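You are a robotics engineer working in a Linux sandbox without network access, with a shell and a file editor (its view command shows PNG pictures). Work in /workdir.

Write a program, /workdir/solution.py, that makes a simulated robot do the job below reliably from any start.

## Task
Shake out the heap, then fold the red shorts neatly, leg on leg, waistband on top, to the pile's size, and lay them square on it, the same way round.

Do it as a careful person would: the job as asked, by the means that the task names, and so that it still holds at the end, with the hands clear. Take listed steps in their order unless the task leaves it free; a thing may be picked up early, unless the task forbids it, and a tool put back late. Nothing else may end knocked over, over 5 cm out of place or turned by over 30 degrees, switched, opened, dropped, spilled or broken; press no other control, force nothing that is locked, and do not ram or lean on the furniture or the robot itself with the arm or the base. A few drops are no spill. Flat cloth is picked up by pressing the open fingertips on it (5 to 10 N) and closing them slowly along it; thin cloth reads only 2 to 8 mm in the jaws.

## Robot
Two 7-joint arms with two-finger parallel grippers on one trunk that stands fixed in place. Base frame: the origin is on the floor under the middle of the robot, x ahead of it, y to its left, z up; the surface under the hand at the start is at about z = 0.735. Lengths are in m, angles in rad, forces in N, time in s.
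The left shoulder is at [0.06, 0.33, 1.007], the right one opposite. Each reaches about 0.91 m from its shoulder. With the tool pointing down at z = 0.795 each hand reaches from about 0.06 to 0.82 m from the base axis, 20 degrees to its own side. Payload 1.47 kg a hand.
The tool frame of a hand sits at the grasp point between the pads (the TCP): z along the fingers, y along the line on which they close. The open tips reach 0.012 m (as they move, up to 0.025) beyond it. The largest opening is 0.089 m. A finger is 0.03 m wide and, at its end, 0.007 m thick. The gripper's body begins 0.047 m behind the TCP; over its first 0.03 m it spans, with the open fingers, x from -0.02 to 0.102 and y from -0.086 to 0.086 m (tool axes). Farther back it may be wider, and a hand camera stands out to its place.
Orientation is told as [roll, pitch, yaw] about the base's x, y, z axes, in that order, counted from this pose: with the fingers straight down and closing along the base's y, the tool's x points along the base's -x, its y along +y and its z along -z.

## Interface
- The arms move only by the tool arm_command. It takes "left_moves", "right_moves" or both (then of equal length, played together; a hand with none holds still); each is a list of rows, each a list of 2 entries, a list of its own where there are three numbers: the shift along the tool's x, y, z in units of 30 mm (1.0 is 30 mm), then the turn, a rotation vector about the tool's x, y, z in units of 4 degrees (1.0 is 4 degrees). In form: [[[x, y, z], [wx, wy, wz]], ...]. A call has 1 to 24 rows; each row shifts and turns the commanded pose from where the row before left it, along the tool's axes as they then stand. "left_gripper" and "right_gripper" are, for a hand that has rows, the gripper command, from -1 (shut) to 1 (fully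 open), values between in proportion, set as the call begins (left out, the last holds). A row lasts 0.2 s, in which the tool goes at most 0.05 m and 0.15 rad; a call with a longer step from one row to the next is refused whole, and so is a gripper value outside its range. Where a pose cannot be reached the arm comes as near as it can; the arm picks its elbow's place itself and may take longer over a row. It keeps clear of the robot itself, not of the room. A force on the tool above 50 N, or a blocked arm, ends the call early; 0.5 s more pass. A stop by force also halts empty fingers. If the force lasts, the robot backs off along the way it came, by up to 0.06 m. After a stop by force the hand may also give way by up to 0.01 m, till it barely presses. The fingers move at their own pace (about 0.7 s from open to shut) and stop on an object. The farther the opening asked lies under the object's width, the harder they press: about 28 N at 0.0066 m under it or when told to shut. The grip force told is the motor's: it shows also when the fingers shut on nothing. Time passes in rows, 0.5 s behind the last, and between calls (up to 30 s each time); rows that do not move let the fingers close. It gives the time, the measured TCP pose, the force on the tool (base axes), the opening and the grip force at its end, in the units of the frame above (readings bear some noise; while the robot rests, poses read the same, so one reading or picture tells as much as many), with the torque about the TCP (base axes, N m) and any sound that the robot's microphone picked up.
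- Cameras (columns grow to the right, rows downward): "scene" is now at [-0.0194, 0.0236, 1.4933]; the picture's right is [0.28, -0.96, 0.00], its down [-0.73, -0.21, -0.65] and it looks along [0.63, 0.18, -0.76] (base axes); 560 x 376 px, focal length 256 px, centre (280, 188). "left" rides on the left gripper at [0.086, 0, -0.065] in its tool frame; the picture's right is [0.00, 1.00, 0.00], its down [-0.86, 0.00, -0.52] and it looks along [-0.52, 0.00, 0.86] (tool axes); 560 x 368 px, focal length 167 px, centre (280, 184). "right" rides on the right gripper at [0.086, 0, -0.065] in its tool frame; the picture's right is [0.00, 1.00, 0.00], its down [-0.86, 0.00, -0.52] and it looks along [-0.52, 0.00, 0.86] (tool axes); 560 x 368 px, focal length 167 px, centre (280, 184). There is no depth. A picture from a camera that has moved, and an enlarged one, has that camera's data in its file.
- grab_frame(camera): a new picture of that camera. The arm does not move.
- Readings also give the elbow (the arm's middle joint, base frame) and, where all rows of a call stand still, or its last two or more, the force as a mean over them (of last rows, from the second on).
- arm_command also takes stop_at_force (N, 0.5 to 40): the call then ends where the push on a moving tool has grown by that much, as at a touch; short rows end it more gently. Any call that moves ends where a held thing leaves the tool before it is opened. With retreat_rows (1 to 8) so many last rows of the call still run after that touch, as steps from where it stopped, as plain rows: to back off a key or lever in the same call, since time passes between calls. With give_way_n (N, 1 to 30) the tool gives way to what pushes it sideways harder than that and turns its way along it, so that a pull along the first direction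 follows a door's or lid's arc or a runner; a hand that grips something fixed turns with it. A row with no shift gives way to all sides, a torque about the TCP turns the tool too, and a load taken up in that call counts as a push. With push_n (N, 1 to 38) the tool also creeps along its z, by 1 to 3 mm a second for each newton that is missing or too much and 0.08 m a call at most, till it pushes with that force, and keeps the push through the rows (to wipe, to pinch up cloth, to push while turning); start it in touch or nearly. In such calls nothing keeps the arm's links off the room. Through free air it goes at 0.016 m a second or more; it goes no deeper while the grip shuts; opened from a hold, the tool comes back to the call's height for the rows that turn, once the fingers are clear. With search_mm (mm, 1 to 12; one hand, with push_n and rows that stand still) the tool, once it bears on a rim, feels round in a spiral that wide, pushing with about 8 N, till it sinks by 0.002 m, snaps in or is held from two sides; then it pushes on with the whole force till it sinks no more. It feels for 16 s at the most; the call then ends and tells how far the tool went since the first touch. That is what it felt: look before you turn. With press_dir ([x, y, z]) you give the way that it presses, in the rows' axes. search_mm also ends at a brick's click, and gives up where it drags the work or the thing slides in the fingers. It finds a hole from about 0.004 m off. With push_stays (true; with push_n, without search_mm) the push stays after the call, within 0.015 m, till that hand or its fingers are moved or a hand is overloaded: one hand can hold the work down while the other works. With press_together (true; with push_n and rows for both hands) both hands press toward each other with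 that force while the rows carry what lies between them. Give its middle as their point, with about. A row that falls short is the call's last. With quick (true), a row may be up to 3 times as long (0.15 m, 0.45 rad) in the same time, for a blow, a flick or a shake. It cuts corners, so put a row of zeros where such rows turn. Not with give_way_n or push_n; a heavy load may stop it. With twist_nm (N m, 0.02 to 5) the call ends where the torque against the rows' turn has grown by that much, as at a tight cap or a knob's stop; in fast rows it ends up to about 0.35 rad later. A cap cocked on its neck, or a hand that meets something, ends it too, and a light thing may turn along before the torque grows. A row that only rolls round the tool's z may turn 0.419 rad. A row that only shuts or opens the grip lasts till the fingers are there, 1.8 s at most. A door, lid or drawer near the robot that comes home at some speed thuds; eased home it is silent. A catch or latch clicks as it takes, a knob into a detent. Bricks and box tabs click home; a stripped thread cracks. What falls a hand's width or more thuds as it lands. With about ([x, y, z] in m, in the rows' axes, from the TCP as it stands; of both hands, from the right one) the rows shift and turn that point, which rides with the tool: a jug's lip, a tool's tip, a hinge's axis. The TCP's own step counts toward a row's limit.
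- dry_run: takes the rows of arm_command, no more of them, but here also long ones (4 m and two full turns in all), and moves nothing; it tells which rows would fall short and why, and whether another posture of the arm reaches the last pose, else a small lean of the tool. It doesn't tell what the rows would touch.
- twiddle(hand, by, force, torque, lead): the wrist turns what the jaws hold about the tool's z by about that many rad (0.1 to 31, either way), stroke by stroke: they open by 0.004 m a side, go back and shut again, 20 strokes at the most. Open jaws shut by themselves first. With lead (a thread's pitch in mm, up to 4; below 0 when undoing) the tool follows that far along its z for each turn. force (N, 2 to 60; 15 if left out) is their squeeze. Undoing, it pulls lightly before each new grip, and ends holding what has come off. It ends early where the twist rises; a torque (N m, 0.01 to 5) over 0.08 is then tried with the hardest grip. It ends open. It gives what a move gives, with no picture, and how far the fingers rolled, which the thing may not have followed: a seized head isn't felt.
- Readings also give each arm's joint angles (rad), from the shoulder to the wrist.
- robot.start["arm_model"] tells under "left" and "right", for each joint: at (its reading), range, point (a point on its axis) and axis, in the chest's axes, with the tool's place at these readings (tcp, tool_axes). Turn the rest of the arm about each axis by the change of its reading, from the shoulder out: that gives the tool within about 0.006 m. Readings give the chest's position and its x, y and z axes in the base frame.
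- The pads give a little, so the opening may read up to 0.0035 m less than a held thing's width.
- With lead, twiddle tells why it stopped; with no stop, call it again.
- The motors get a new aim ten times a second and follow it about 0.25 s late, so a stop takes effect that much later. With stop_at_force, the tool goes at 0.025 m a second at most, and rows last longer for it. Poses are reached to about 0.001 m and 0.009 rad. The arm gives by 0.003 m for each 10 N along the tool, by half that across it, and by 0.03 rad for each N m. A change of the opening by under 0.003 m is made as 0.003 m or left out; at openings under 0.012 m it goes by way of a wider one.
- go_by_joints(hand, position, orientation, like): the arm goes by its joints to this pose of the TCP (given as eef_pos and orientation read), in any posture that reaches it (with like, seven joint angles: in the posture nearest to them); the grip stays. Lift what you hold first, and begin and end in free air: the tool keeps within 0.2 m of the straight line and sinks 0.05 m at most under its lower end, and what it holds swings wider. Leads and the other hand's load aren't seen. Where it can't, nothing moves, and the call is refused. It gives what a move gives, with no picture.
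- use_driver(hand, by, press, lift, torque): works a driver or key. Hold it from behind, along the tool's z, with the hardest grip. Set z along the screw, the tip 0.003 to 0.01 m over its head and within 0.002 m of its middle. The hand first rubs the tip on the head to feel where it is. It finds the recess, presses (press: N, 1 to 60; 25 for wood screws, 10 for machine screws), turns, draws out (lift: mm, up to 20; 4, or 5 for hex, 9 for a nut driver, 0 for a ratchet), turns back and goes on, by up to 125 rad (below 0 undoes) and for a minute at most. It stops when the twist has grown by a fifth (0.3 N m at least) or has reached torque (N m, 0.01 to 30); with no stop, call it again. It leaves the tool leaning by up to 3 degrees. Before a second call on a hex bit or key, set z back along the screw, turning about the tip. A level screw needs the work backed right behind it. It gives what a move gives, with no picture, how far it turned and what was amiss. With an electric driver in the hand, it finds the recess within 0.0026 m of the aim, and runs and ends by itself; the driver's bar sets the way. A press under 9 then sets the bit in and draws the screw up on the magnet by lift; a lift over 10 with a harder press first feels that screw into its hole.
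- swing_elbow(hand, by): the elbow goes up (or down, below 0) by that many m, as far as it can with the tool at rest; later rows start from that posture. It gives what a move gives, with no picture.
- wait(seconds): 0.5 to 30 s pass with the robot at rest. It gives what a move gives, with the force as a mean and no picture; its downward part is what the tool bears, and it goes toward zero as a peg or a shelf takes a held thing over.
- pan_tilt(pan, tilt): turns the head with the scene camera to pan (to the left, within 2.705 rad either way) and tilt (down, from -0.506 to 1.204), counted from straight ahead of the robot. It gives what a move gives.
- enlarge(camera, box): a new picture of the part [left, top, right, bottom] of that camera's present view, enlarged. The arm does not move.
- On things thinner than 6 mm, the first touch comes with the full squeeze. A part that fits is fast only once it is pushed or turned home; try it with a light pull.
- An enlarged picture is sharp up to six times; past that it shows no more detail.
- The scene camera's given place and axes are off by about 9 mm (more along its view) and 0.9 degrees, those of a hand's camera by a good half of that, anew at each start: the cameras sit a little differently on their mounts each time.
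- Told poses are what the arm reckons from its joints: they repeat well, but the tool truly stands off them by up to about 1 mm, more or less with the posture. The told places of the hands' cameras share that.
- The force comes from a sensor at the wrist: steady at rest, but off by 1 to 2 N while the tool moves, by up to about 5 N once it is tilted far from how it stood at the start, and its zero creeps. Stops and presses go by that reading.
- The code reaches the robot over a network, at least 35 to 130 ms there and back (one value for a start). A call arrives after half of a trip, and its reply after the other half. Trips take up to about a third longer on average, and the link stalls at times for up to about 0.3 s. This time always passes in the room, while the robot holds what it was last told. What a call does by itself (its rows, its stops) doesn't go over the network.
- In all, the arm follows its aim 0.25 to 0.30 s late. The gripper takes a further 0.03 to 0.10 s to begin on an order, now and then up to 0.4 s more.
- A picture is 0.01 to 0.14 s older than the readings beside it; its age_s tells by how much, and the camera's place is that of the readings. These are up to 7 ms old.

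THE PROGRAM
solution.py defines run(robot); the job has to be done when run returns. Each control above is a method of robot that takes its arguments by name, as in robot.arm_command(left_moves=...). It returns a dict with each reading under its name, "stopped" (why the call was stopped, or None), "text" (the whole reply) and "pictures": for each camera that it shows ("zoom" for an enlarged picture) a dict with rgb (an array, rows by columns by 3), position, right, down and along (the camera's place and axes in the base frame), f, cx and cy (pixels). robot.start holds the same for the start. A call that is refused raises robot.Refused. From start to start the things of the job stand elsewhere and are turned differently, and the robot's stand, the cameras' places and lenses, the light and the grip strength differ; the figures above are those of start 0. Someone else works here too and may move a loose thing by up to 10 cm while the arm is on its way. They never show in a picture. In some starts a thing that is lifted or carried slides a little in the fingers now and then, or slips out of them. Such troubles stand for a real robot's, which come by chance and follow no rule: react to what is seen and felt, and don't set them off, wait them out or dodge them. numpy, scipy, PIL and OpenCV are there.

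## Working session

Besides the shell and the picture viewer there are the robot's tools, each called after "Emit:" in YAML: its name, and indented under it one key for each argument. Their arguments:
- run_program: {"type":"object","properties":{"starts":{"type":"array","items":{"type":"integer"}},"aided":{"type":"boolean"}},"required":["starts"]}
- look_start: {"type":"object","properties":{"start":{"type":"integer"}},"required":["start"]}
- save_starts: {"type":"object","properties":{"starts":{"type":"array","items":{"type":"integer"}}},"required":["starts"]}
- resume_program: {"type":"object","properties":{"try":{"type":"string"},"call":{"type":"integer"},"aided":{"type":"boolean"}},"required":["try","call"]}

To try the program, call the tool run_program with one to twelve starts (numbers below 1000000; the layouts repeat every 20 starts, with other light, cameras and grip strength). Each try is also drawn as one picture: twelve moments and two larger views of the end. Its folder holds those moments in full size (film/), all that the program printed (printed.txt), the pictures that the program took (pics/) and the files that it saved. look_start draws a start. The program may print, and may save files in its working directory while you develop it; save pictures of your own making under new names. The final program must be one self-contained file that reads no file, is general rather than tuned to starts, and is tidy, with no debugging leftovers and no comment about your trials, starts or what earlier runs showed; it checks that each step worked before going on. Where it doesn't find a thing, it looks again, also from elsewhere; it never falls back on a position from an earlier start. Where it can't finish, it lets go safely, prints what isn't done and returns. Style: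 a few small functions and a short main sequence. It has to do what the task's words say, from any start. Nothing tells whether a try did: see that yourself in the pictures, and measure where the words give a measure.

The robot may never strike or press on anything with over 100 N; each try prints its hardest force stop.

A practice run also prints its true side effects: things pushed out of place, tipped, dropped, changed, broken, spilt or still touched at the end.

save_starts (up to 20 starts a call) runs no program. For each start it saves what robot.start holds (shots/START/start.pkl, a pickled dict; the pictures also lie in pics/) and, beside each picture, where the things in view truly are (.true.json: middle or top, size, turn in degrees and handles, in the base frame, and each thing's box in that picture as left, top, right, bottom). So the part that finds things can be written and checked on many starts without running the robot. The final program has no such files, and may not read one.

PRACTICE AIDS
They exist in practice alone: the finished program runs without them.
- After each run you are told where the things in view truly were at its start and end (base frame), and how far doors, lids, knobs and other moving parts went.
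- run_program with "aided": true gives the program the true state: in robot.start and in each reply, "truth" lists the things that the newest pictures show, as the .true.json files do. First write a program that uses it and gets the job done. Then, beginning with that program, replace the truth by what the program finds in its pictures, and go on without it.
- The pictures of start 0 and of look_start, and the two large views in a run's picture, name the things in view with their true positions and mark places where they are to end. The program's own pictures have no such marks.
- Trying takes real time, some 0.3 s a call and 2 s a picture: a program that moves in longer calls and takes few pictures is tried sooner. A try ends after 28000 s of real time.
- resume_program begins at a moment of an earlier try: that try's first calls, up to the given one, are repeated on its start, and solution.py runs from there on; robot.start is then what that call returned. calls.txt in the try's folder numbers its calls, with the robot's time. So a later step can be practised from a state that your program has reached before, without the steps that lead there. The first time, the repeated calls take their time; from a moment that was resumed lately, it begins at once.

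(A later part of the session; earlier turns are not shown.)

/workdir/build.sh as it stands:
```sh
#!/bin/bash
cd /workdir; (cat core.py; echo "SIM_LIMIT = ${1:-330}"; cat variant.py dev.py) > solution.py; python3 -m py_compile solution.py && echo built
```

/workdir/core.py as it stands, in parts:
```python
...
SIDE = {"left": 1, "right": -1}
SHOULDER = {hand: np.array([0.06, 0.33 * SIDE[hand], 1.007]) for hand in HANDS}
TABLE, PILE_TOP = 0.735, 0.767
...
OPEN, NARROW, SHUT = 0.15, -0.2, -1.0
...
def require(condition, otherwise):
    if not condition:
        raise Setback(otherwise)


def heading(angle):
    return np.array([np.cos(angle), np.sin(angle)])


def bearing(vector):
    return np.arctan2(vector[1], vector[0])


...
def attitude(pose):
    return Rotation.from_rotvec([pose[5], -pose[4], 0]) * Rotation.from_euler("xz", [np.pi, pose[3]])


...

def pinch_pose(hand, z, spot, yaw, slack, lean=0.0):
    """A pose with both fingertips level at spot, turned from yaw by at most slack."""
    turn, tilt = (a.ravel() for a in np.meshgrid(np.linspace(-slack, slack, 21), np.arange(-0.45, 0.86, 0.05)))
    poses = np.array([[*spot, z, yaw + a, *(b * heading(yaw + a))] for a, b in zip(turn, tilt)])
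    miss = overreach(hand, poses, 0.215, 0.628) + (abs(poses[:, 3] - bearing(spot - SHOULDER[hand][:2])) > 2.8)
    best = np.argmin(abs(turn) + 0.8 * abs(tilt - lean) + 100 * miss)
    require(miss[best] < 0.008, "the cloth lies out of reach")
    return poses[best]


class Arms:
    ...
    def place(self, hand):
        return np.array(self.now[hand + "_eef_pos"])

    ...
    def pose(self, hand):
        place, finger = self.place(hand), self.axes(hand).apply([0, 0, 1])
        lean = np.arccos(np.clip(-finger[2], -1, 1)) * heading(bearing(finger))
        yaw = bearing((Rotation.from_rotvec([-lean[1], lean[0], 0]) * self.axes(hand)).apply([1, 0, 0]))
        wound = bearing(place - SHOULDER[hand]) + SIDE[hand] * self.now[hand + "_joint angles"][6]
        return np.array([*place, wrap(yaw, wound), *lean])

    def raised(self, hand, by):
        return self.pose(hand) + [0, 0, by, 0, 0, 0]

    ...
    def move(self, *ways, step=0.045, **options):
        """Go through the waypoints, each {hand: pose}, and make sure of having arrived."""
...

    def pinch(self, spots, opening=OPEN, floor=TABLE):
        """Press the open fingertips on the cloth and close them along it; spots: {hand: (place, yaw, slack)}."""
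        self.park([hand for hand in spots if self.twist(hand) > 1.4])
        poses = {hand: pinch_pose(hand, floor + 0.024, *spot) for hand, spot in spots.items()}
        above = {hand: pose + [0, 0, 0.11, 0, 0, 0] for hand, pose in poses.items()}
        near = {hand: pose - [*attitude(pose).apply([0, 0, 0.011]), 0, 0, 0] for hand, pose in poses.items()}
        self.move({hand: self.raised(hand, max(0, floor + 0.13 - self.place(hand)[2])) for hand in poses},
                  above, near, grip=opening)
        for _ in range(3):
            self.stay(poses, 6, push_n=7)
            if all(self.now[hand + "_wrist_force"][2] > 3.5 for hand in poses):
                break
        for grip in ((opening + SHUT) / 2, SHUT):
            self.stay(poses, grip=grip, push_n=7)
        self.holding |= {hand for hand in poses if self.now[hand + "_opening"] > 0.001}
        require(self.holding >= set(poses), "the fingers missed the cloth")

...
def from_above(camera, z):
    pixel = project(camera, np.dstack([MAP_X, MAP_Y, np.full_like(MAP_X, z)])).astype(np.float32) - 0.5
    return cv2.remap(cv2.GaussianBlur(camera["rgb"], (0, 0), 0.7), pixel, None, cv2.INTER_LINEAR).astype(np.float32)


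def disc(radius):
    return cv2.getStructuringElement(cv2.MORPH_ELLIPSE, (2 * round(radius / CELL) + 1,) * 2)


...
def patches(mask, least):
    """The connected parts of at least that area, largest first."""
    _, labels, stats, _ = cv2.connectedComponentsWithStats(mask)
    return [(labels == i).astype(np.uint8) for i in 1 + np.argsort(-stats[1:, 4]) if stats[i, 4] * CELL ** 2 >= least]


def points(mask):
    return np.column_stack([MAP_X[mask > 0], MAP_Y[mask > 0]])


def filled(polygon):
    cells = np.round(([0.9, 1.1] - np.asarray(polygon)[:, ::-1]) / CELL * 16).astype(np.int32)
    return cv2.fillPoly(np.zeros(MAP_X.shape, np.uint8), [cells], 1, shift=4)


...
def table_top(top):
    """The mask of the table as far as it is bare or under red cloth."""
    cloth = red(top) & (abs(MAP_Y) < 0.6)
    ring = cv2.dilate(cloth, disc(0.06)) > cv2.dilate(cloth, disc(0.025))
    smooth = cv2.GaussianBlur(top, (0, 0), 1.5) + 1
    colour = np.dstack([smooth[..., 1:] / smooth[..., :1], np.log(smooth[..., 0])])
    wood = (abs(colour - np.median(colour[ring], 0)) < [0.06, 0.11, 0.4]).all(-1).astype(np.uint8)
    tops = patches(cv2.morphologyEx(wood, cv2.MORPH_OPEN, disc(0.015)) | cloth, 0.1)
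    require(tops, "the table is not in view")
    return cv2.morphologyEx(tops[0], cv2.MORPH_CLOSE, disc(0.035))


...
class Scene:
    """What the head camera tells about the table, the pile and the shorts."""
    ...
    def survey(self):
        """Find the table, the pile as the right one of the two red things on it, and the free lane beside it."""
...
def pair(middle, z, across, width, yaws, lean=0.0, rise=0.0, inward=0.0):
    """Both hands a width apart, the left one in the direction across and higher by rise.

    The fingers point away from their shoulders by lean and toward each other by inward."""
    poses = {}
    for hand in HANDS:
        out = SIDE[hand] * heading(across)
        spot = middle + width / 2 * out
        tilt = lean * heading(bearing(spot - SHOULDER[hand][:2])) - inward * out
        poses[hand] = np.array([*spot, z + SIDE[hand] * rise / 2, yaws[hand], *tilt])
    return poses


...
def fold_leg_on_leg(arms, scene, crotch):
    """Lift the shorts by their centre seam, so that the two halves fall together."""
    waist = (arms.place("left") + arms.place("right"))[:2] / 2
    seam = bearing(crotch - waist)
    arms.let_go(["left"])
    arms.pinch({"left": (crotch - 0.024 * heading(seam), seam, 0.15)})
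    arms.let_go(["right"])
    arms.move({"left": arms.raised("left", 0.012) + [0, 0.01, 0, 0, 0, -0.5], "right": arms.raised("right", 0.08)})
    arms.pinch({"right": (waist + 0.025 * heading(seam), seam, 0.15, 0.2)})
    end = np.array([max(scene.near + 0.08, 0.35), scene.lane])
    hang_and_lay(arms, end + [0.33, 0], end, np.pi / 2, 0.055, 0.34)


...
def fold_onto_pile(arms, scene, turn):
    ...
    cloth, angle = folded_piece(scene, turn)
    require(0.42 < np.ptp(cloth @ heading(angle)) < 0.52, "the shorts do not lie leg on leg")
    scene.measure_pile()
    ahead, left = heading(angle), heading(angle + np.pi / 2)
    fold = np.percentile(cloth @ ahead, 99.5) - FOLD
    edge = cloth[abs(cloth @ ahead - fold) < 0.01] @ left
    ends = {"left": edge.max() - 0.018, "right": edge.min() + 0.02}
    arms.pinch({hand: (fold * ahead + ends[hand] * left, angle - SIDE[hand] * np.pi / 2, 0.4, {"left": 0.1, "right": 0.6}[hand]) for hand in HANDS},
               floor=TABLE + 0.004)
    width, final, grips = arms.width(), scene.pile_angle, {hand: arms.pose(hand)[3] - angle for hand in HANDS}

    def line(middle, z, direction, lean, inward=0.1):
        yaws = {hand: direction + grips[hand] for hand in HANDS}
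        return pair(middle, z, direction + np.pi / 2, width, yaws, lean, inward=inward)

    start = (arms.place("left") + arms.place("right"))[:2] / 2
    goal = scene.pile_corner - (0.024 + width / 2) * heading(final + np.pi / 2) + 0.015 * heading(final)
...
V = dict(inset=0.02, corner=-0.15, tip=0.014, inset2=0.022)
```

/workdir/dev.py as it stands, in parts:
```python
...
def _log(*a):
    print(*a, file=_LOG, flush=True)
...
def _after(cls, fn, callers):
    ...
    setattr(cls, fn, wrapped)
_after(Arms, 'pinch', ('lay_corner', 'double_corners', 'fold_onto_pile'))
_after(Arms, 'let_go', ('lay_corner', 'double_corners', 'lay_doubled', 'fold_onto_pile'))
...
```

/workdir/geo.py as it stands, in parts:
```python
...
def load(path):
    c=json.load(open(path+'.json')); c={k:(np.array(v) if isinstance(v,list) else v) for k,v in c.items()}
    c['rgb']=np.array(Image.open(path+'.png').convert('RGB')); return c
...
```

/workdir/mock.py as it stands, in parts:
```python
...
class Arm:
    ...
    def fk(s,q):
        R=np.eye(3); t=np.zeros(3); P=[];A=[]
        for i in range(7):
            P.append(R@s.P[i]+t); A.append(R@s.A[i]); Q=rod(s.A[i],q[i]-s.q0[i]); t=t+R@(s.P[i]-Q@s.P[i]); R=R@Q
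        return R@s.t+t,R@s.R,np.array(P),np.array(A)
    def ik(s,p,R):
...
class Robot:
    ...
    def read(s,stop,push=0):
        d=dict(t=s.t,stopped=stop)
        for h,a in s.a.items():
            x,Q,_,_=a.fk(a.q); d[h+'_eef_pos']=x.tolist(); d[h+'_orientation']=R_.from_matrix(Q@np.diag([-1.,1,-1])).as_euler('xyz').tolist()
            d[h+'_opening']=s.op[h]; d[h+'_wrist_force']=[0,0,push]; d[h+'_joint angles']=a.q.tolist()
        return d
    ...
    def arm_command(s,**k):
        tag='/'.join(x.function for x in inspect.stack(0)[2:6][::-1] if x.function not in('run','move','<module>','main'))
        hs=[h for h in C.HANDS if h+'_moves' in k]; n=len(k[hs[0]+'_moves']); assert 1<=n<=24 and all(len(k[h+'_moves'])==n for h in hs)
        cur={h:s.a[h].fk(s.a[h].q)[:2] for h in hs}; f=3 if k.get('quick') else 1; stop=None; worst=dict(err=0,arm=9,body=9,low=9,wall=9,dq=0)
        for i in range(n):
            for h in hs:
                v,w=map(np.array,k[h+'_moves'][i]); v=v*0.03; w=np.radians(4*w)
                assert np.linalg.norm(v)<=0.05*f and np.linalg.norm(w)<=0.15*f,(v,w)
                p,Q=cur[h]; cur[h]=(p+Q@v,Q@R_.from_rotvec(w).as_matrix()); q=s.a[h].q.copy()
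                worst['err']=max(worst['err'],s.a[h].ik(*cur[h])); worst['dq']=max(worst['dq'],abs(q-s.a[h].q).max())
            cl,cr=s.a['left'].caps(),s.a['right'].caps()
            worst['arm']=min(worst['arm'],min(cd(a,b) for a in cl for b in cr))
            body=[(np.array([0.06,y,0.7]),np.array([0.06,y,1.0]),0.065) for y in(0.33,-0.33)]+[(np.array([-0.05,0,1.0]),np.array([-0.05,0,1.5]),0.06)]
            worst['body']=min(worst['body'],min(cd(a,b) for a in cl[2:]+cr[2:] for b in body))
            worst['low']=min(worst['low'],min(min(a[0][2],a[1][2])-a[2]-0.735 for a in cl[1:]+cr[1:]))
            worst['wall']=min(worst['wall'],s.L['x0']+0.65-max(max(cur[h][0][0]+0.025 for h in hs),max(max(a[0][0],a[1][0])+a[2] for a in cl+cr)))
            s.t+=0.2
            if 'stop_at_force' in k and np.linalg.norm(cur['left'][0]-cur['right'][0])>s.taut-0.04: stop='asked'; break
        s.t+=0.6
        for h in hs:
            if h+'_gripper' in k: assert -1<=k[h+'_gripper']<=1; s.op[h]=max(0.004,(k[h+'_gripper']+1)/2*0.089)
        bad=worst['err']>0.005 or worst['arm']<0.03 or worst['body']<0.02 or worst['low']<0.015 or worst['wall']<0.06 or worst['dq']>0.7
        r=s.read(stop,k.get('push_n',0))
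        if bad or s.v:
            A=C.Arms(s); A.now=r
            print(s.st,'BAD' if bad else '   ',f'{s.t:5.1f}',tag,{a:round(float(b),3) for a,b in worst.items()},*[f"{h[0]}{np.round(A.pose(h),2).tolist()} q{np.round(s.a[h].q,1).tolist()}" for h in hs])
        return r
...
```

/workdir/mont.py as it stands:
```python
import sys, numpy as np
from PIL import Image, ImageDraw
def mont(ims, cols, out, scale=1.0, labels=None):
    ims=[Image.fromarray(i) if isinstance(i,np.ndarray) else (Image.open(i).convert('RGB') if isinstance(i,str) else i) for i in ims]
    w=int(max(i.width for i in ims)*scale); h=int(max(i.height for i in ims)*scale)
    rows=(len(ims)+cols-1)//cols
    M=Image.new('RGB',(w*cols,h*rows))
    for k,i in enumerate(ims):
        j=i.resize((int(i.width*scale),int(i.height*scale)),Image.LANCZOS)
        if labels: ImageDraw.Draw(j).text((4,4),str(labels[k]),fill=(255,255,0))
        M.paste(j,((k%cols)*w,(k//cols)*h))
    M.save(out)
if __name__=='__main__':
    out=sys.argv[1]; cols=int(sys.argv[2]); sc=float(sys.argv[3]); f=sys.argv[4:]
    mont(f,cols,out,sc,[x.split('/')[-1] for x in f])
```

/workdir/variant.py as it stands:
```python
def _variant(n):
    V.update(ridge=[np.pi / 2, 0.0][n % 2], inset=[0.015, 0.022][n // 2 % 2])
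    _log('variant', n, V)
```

```bash
cd /workdir && python3 - <<'E'
s=open('core.py').read()
s=s.replace('''    def pinch(self, spots, opening=OPEN, floor=TABLE):''','''    def pinch(self, spots, opening=OPEN, floor=TABLE, hover=0.1):''')
s=s.replace('''pose + [0, 0, 0.11, 0, 0, 0] for hand, pose in poses.items()}''','''pose + [0, 0, hover, 0, 0, 0] for hand, pose in poses.items()}''')
s=s.replace('''max(0, floor + 0.13 - self.place(hand)[2])) for hand in poses},''','''max(0, above[hand][2] - self.place(hand)[2])) for hand in poses},''')
s=s.replace('''[0, 0.01, 0, 0, 0, -0.5], "right": arms.raised("right", 0.08)})
    arms.pinch({"right": (waist + 0.025 * heading(seam), seam, 0.15, 0.2)})
''','''[0, 0.01, 0, 0, 0, -0.65], "right": arms.raised("right", 0.04)})
    arms.pinch({"right": (waist + 0.025 * heading(seam), seam, 0.15, 0.35)}, hover=0.045)
    arms.move({"right": arms.raised("right", 0.015) + [0, -0.03, 0, 0, 0, 0.5]})
''')
s=s.replace('''               floor=TABLE + 0.004)''','''               floor=TABLE + 0.004, hover=0.06)''')
open('core.py','w').write(s)
E
(python3 mock.py 0 1 2 3 4 5 6 7 8 9 > m0.txt 2>&1 &  python3 mock.py 10 11 12 13 14 15 16 17 18 19 > m1.txt 2>&1; wait); cat m0.txt m1.txt | cut -c1-300
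```

```text
Starting over: the shorts stay tangled
0 done 299
Starting over: the shorts stay tangled
1 done 307
Starting over: the shorts stay tangled
2 done 305
Starting over: the shorts stay tangled
3 done 294
Starting over: the shorts stay tangled
4 done 306
Starting over: the shorts stay tangled
5 done 299
6 done 266
Starting over: the shorts stay tangled
7 done 322
8 BAD 260.2 fold_onto_pile {'err': 0.0, 'arm': 0.068, 'body': 0.137, 'low': 0.108, 'wall': 0.424, 'dq': 0.767} l[0.42, -0.04, 0.86, -1.42, 0.22, -0.31] q[0.8, 0.1, 0.0, 2.4, 0.2, 0.3, -0.8] r[0.44, -0.28, 0.86, 1.64, 0.29, 0.14] q[-0.0, -0.3, 0.2, 2.8, 0.4, 0.3, -1.9]
8 done 264
Starting over: the shorts stay tangled
9 done 299
Starting over: the shorts stay tangled
10 done 298
Starting over: the shorts stay tangled
11 done 300
Starting over: the shorts stay tangled
12 done 298
Starting over: the shorts stay tangled
13 done 302
Starting over: the shorts stay tangled
14 done 293
Starting over: the shorts stay tangled
15 done 300
Starting over: the shorts stay tangled
16 done 292
Starting over: the shorts stay tangled
17 done 299
Starting over: the shorts stay tangled
18 done 294
Starting over: the shorts stay tangled
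19 done 295
```

```bash
cd /workdir && python3 - <<'E'
m=open('mock.py').read()
m=m.replace("                p,Q=cur[h]; cur[h]=","                if 'stop_at_force' in k: v=v*min(1,max(0.0,s.taut-0.035-d0)/2/max(np.linalg.norm(v),1e-9))\n                p,Q=cur[h]; cur[h]=")
m=m.replace("        for i in range(n):\n","        for i in range(n):\n            d0=np.linalg.norm(s.a['left'].fk(s.a['left'].q)[0]-s.a['right'].fk(s.a['right'].q)[0])\n")
open('mock.py','w').write(m)
E
(python3 mock.py 0 1 2 3 4 5 6 7 8 9 > m0.txt 2>&1 &  python3 mock.py 10 11 12 13 14 15 16 17 18 19 > m1.txt 2>&1; wait); cat m0.txt m1.txt | cut -c1-300
```

```text
0 done 265
1 done 244
2 done 242
3 done 243
4 BAD 153.6 fold_leg_on_leg {'err': 0.0, 'arm': 0.112, 'body': 0.183, 'low': 0.041, 'wall': 0.247, 'dq': 0.761} r[0.35, 0.0, 0.78, 0.0, 0.35, 0.5] q[-0.3, 0.4, 1.0, 2.4, -2.5, 0.1, 3.0]
4 BAD 159.0 fold_leg_on_leg/hang_and_lay {'err': 0.041, 'arm': 0.103, 'body': 0.183, 'low': 0.074, 'wall': 0.207, 'dq': 1.915} l[0.67, 0.13, 1.16, 1.49, 0.54, -0.49] q[0.2, 0.1, 0.0, 1.6, 0.5, 0.8, 1.5] r[0.66, -0.07, 1.11, 1.49, 0.54, 0.53] q[0.4, 0.8, -0.4, 0.6, -2.4, -1.2, 1.8]
4 BAD 159.8 fold_leg_on_leg/hang_and_lay {'err': 0.105, 'arm': 0.163, 'body': 0.424, 'low': 0.377, 'wall': 0.203, 'dq': 0.893} l[0.68, 0.14, 1.17, 1.57, 0.57, -0.48] q[0.2, 0.1, 0.0, 1.6, 0.5, 0.8, 1.6] r[0.68, -0.1, 1.12, 1.51, 0.59, 0.52] q[0.5, 0.9, -1.3, 0.6, -1.6, -1.4, 1.6]
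4 BAD 166.2 fold_leg_on_leg/hang_and_lay {'err': 0.723, 'arm': 0.052, 'body': -0.068, 'low': 0.092, 'wall': 0.181, 'dq': 3.887} l[0.35, 0.14, 0.83, 1.57, -0.13, -0.23] q[0.5, -0.1, 0.0, 2.6, 0.4, 0.7, 1.7] r[0.16, -0.24, 1.2, 1.76, -1.41, -0.61] q[-3.0, -1.9, -0.5, 1.9, -3.0, -1.6, -1.8]
Starting over: an arm did not get through
4 done 166
5 BAD 154.4 fold_leg_on_leg/hang_and_lay {'err': 0.0, 'arm': 0.102, 'body': 0.204, 'low': 0.074, 'wall': 0.206, 'dq': 0.799} l[0.74, 0.17, 1.17, 1.57, 0.58, -0.44] q[0.1, 0.3, 0.0, 1.4, 0.4, 0.9, 1.5] r[0.74, -0.04, 1.12, 1.57, 0.55, 0.54] q[0.3, 0.4, 0.1, 1.4, 0.4, 0.7, -1.5]
5 done 243
6 done 266
7 BAD 164.8 fold_leg_on_leg/hang_and_lay {'err': 0.081, 'arm': 0.103, 'body': 0.186, 'low': 0.074, 'wall': 0.143, 'dq': 0.673} l[0.68, 0.15, 1.17, 1.57, 0.58, -0.47] q[0.2, 0.1, -0.0, 1.6, 0.5, 0.8, 1.5] r[0.66, -0.05, 1.11, 1.58, 0.55, 0.57] q[-2.7, -1.0, 1.9, 0.3, -1.5, -1.4, 1.7]
7 BAD 167.0 fold_leg_on_leg/hang_and_lay/shake {'err': 1.408, 'arm': 0.14, 'body': 0.289, 'low': 0.35, 'wall': 0.12, 'dq': 3.265} l[0.68, 0.15, 1.17, 1.57, 0.58, -0.47] q[0.2, 0.1, 0.0, 1.6, 0.5, 0.8, 1.5] r[0.26, -0.34, 1.67, -3.47, -1.8, -0.65] q[-3.0, -0.4, -3.0, 0.6, -3.0, 2.2, 0.8]
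7 BAD 172.4 fold_leg_on_leg/hang_and_lay {'err': 0.032, 'arm': 0.323, 'body': 0.371, 'low': 0.413, 'wall': 0.143, 'dq': 0.335} l[0.68, 0.15, 1.16, 1.57, 0.58, -0.47] q[0.2, 0.1, 0.0, 1.7, 0.5, 0.7, 1.5] r[0.36, -0.28, 1.52, -2.07, -1.83, -0.73] q[-2.9, -0.4, -3.0, 1.1, -3.0, 2.7, -0.5]
7 BAD 177.8 fold_leg_on_leg/hang_and_lay {'err': 0.242, 'arm': 0.217, 'body': 0.406, 'low': 0.279, 'wall': 0.101, 'dq': 0.4} l[0.68, 0.15, 1.14, 1.57, 0.58, -0.47] q[0.2, 0.1, 0.0, 1.7, 0.5, 0.7, 1.5] r[0.51, -0.23, 1.34, -0.41, -1.83, -0.99] q[-2.8, -1.2, -3.0, 0.3, -3.0, 2.6, -2.0]
Starting over: an arm did not get through
7 done 178
8 BAD 259.6 fold_onto_pile {'err': 0.0, 'arm': 0.068, 'body': 0.137, 'low': 0.108, 'wall': 0.424, 'dq': 0.767} l[0.42, -0.04, 0.86, -1.42, 0.22, -0.31] q[0.8, 0.1, 0.0, 2.4, 0.2, 0.3, -0.8] r[0.44, -0.28, 0.86, 1.64, 0.29, 0.14] q[-0.0, -0.3, 0.2, 2.8, 0.4, 0.3, -1.9]
8 done 264
9 done 240
10 done 241
11 BAD 236.8 fold_onto_pile {'err': 0.0, 'arm': 0.065, 'body': 0.126, 'low': 0.108, 'wall': 0.347, 'dq': 0.856} l[0.52, -0.14, 0.86, -1.94, 0.18, -0.31] q[0.7, 0.5, 0.0, 1.8, 0.2, 0.5, -1.3] r[0.43, -0.36, 0.86, 1.2, 0.33, 0.07] q[-0.3, -0.3, 0.2, 2.8, 0.5, 0.3, -1.7]
11 done 242
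12 BAD 153.8 fold_leg_on_leg/hang_and_lay {'err': 0.0, 'arm': 0.102, 'body': 0.194, 'low': 0.074, 'wall': 0.205, 'dq': 1.117} l[0.71, 0.19, 1.17, 1.57, 0.59, -0.43] q[0.1, 0.2, 0.0, 1.5, 0.4, 0.8, 1.5] r[0.71, -0.02, 1.12, 1.57, 0.54, 0.55] q[0.3, 0.4, 0.1, 1.5, 0.4, 0.6, -1.4]
12 done 241
13 done 241
14 done 245
15 BAD 238.6 fold_onto_pile {'err': 0.0, 'arm': 0.066, 'body': 0.146, 'low': 0.108, 'wall': 0.372, 'dq': 0.734} l[0.49, -0.15, 0.86, -1.73, 0.18, -0.32] q[0.8, 0.5, 0.0, 1.9, 0.2, 0.4, -1.0] r[0.45, -0.39, 0.86, 1.41, 0.31, 0.05] q[-0.3, -0.2, 0.1, 2.7, 0.4, 0.3, -1.9]
15 done 243
16 done 241
17 done 265
18 done 243
19 done 242
```

```bash
cd /workdir && python3 - <<'E'
import mock,numpy as np,core as C
a=mock.Arm('right'); x,Q,P,A=a.fk(np.array([0,0,0,1.57,0,0,0.]))
print(np.round(P,3)); print(np.round(A,2)); print(np.round(x,3),np.round(Q,2))
# approximate wrist bend from pose
def bend(hand,poses,L1,L2):
    tilt=np.linalg.norm(poses[:,4:],axis=1,keepdims=True)
    axis=np.hstack([poses[:,4:]*np.sinc(tilt/np.pi),-np.cos(tilt)])
    wrist=poses[:,:3]-0.247*axis-C.SHOULDER[hand]
    return wrist,axis
rows=[]
for d in (0.3,0.4,0.5,0.6,0.7):
  for z in (0.77,0.9,1.1):
    out=[]
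    for lean in (-0.3,0,0.2,0.4,0.6,0.8,1.0):
        a=mock.Arm('right'); a.q=np.array([0,0,0,2.0,0,1.2,0.]); p=np.array([0.06+d,-0.33,z,0,lean,0])
        e=[a.ik(p[:3],C.attitude(p).as_matrix()) for _ in range(3)][-1]
        out.append(round(a.q[5],2) if e<0.002 else None)
    print(d,z,out)
E
```

```text
[[ 0.06  -0.33   1.007]
 [ 0.06  -0.33   1.007]
 [ 0.06  -0.33   1.3  ]
 [ 0.113 -0.33   1.3  ]
 [ 0.455 -0.33   1.378]
 [ 0.455 -0.33   1.378]
 [ 0.552 -0.33   1.454]]
[[ 0.  0.  1.]
 [-0.  1.  0.]
 [-0.  0.  1.]
 [-0.  1. -0.]
 [ 1.  0.  0.]
 [ 0.  1. -0.]
 [ 1. -0.  0.]]
[ 0.702 -0.33   1.454] [[-0. -0.  1.]
 [ 0. -1. -0.]
 [ 1.  0.  0.]]
0.3 0.77 [np.float64(0.78), np.float64(0.39), np.float64(0.08), None, None, None, None]
0.3 0.9 [np.float64(1.22), np.float64(0.93), np.float64(0.74), np.float64(0.54), None, None, None]
0.3 1.1 [np.float64(1.81), np.float64(1.54), np.float64(1.36), np.float64(1.17), np.float64(0.99), np.float64(0.8), np.float64(0.6)]
0.4 0.77 [np.float64(0.9), np.float64(0.47), np.float64(0.15), np.float64(-0.21), np.float64(-0.63), np.float64(-1.07), np.float64(-1.49)]
0.4 0.9 [np.float64(1.25), np.float64(0.88), np.float64(0.62), np.float64(0.33), np.float64(0.0), np.float64(-0.4), np.float64(-0.9)]
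0.4 1.1 [np.float64(1.82), np.float64(1.47), np.float64(1.24), np.float64(1.0), np.float64(0.74), np.float64(0.47), np.float64(0.17)]
0.5 0.77 [np.float64(1.07), np.float64(0.6), np.float64(0.28), np.float64(-0.06), np.float64(-0.43), np.float64(-0.81), np.float64(-1.18)]
0.5 0.9 [np.float64(1.37), np.float64(0.94), np.float64(0.64), np.float64(0.33), np.float64(-0.01), np.float64(-0.38), np.float64(-0.78)]
0.5 1.1 [np.float64(1.95), np.float64(1.5), np.float64(1.21), np.float64(0.93), np.float64(0.64), np.float64(0.32), np.float64(-0.02)]
0.6 0.77 [np.float64(1.33), np.float64(0.79), np.float64(0.45), np.float64(0.11), np.float64(-0.24), np.float64(-0.59), np.float64(-0.92)]
0.6 0.9 [np.float64(1.62), np.float64(1.08), np.float64(0.75), np.float64(0.42), np.float64(0.08), np.float64(-0.27), np.float64(-0.63)]
0.6 1.1 [None, np.float64(1.67), np.float64(1.3), np.float64(0.96), np.float64(0.63), np.float64(0.3), np.float64(-0.04)]
0.7 0.77 [None, np.float64(1.11), np.float64(0.69), np.float64(0.33), np.float64(-0.02), np.float64(-0.36), np.float64(-0.67)]
0.7 0.9 [None, np.float64(1.41), np.float64(0.96), np.float64(0.59), np.float64(0.23), np.float64(-0.11), np.float64(-0.45)]
0.7 1.1 [None, None, None, np.float64(1.12), np.float64(0.73), np.float64(0.38), np.float64(0.03)]
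```

```bash
cd /workdir && python3 - <<'E'
s=open('core.py').read()
s=s.replace('''def pinch_pose(''','''def eased(hand, pose):
    """The pose, pointing no farther from the shoulder than leaves the wrist bent."""
    out, height = pose[:2] - SHOULDER[hand][:2], pose[2] - TABLE
    most = max(0.07 + 2.2 * height, 1.1 * np.linalg.norm(out) + 1.3 * height - 0.33)
    excess = max(0, pose[4:] @ heading(bearing(out)) - most)
    return pose - [0, 0, 0, 0, *(excess * heading(bearing(out)))]


def pinch_pose(''')
s=s.replace('''        poses[hand] = np.array([*spot, z + SIDE[hand] * rise / 2, yaws[hand], *tilt])''','''        poses[hand] = eased(hand, np.array([*spot, z + SIDE[hand] * rise / 2, yaws[hand], *tilt]))''')
s=s.replace('''    turn, tilt = (a.ravel()''','''    lean = eased(hand, np.array([*spot, z, yaw, *(lean * heading(yaw))]))[4:] @ heading(yaw)
    turn, tilt = (a.ravel()''')
s=s.replace('''    arms.move({"right": arms.raised("right", 0.015) + [0, -0.03, 0, 0, 0, 0.5]})
''','''    arms.move({"right": eased("right", arms.raised("right", 0.015) + [0, -0.03, 0, 0, 0, 0.4])})
''')
open('core.py','w').write(s)
E
(python3 mock.py 0 1 2 3 4 5 6 7 8 9 > m0.txt 2>&1 &  python3 mock.py 10 11 12 13 14 15 16 17 18 19 > m1.txt 2>&1; wait); cat m0.txt m1.txt | cut -c1-300
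python3 - <<'E'
# lane check on saved survey frames
import glob,json,numpy as np,core as C,geo,cv2,os
for r in sorted(glob.glob('/workdir/runs/007*')):
    fs=sorted(glob.glob(r+'/pics/*scene.png'))
    f=[x for x in fs if int(os.path.basename(x)[:3])==14]
    if not f: print(r,[os.path.basename(x) for x in fs][:20]); continue
    cam=geo.load(f[0][:-4])
    class R: 
        def grab_frame(s,camera): return {'pictures':{'scene':cam}}
    sc=C.Scene.__new__(C.Scene); sc.robot=R(); sc.error=np.zeros(6); sc.measure_pile=lambda:None; sc.survey()
    print(r[-12:],round(sc.near,2),round(sc.left,2),round(sc.pile_left,2),'gap',round(2*(sc.lane-sc.pile_left),2))
E
```

```text
0 done 263
1 done 240
2 done 242
3 done 242
4 done 245
5 done 242
6 done 265
7 done 250
8 done 263
9 done 239
10 done 240
11 done 241
12 done 240
13 done 240
14 done 244
15 done 240
16 done 241
17 done 263
18 done 241
19 done 240
/workdir/runs/007_start0 ['000_scene.png', '002_scene.png', '017_scene.png']
/workdir/runs/007_start1 ['000_scene.png', '002_scene.png', '017_scene.png']
/workdir/runs/007_start10 ['000_scene.png', '002_scene.png', '016_scene.png']
/workdir/runs/007_start11 ['000_scene.png', '002_scene.png', '017_scene.png']
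/workdir/runs/007_start12 ['000_scene.png', '002_scene.png', '017_scene.png']
/workdir/runs/007_start13 ['000_scene.png', '002_scene.png', '017_scene.png']
/workdir/runs/007_start2 ['000_scene.png', '002_scene.png', '017_scene.png']
/workdir/runs/007_start3 ['000_scene.png', '002_scene.png', '016_scene.png']
/workdir/runs/007_start4 ['000_scene.png', '002_scene.png', '017_scene.png']
/workdir/runs/007_start5 ['000_scene.png', '002_scene.png', '017_scene.png']
/workdir/runs/007_start6 ['000_scene.png', '002_scene.png', '017_scene.png']
/workdir/runs/007_start7 ['000_scene.png', '002_scene.png', '017_scene.png']
```

```bash
cd /workdir && cat > t_lane.py <<'E'
import glob,json,sys,numpy as np,core as C,geo,cv2,os
from mont import mont
ims=[]
for r in sorted(glob.glob(sys.argv[1])):
    cam=geo.load(sorted(glob.glob(r+'/pics/*scene.png'))[2][:-4])
    class R: 
        def grab_frame(s,camera): return {'pictures':{'scene':cam}}
    sc=C.Scene.__new__(C.Scene); sc.robot=R(); sc.error=np.zeros(6); sc.measure_pile=lambda:None; sc.survey()
    print(r[-12:],round(sc.near,2),round(sc.left,2),round(sc.pile_left,2),'gap',round(2*(sc.lane-sc.pile_left),2))
    top=C.from_above(cam,C.TABLE); free=C.table_top(top); o=top.astype(np.uint8).copy()
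    cv2.drawContours(o,cv2.findContours(free,cv2.RETR_LIST,cv2.CHAIN_APPROX_NONE)[0],-1,(0,255,255),1); ims.append(o)
mont(ims,4,'view/a.png',0.6)
E
python3 t_lane.py 'runs/007*'
```

```text
s/007_start0 0.33 0.69 -0.12 gap 0.35
s/007_start1 0.28 0.6 -0.12 gap 0.46
/007_start10 0.34 0.59 -0.13 gap 0.46
/007_start11 0.29 0.65 -0.14 gap 0.54
/007_start12 0.3 0.58 -0.2 gap 0.53
/007_start13 0.29 0.61 -0.14 gap 0.5
s/007_start2 0.22 0.74 0.01 gap 0.49
s/007_start3 0.3 0.59 -0.14 gap 0.48
s/007_start4 0.27 0.56 -0.25 gap 0.35
s/007_start5 0.33 0.6 -0.22 gap 0.35
s/007_start6 0.33 0.74 0.01 gap 0.48
s/007_start7 0.2 0.57 -0.22 gap 0.53
```

View /workdir/view/a.png

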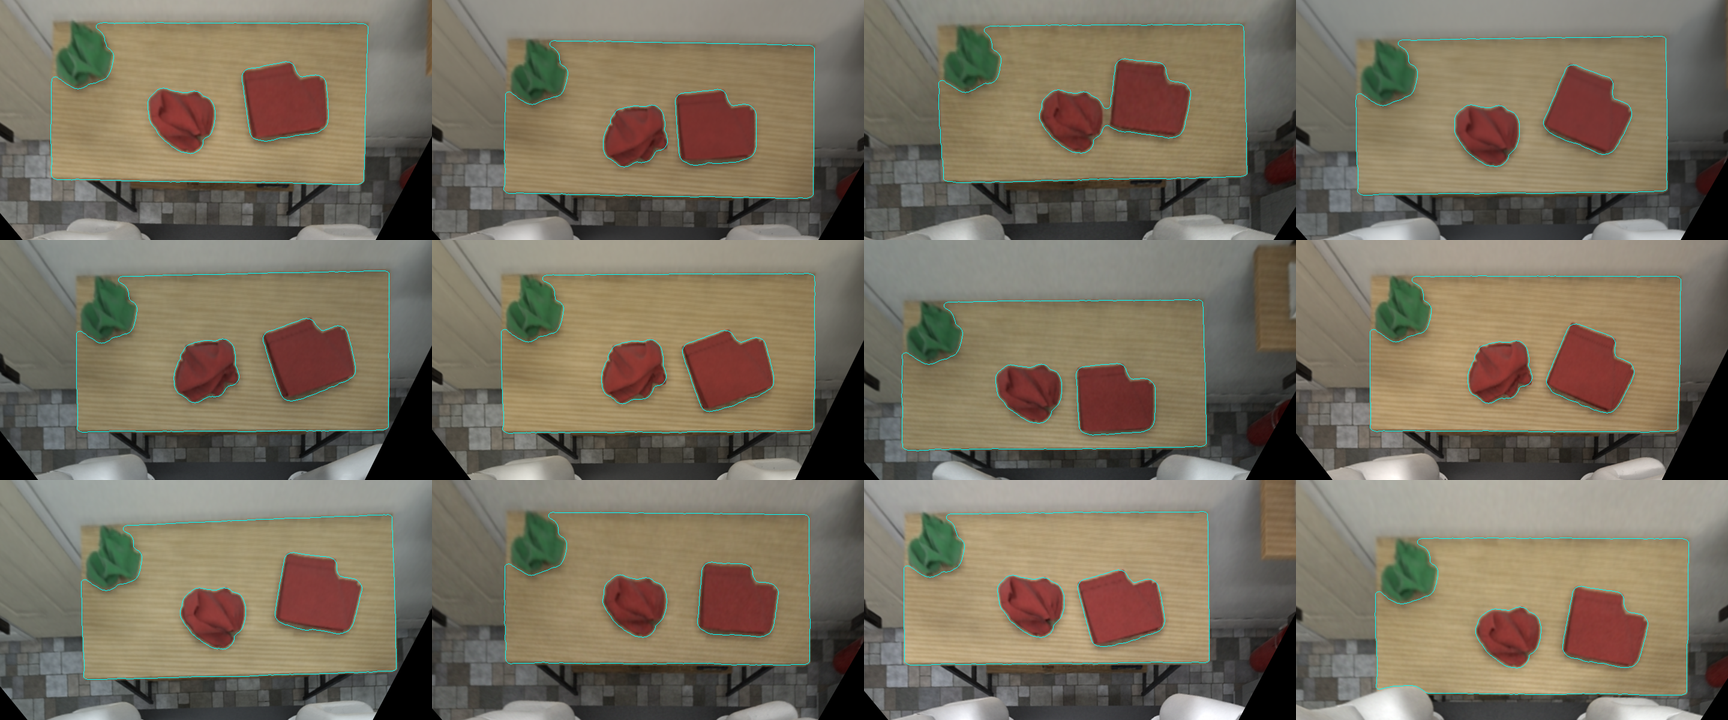

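```bash
cd /workdir && python3 - <<'E'
s=open('core.py').read()
s=s.replace('''    tops = patches(cv2.morphologyEx(wood, cv2.MORPH_OPEN, disc(0.015)) | cloth, 0.1)
    require(tops, "the table is not in view")
    return cv2.morphologyEx(tops[0], cv2.MORPH_CLOSE, disc(0.035))
''','''    tops = patches(cv2.morphologyEx(wood, cv2.MORPH_OPEN, disc(0.015)), 0.1)
    require(tops, "the table is not in view")
    table = filled(cv2.convexHull(points(tops[0]).astype(np.float32))[:, 0])
    return cv2.morphologyEx(tops[0] | cloth & table, cv2.MORPH_CLOSE, disc(0.035))
''')
open('core.py','w').write(s)
d=open('dev.py').read()
a=d.index("_after(Arms, 'pinch'"); b=d.index('_KEYS =')
d=d[:a]+'''_after(Arms, 'pinch', ('take_waist_corners', 'take_hem_corners', 'fold_onto_pile'))
_after(Arms, 'let_go', ('fold_onto_pile',))
_after(Arms, 'shake', ('lay_doubled', 'hang_and_lay'))
_after(Arms, 'stay', ('fold_onto_pile',))
'''+d[b:]
open('dev.py','w').write(d)
open('variant.py','w').write('''def _variant(n):
    V.update([dict(inset=0.02, corner=-0.15, tip=0.014, inset2=0.022), dict(inset=0.014, corner=-0.3, tip=0.012, inset2=0.016)][n % 2])
    _log('variant', n, V)
''')
E
python3 t_lane.py 'runs/007*'; ./build.sh 340
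```

```text
s/007_start0 0.33 0.69 -0.12 gap 0.55
s/007_start1 0.28 0.6 -0.12 gap 0.46
/007_start10 0.34 0.59 -0.13 gap 0.46
/007_start11 0.29 0.65 -0.14 gap 0.54
/007_start12 0.3 0.58 -0.2 gap 0.53
/007_start13 0.29 0.61 -0.14 gap 0.5
s/007_start2 0.22 0.74 0.01 gap 0.49
s/007_start3 0.3 0.59 -0.14 gap 0.48
s/007_start4 0.27 0.56 -0.25 gap 0.57
s/007_start5 0.33 0.6 -0.22 gap 0.56
s/007_start6 0.33 0.74 0.01 gap 0.48
s/007_start7 0.2 0.57 -0.22 gap 0.53
built
```

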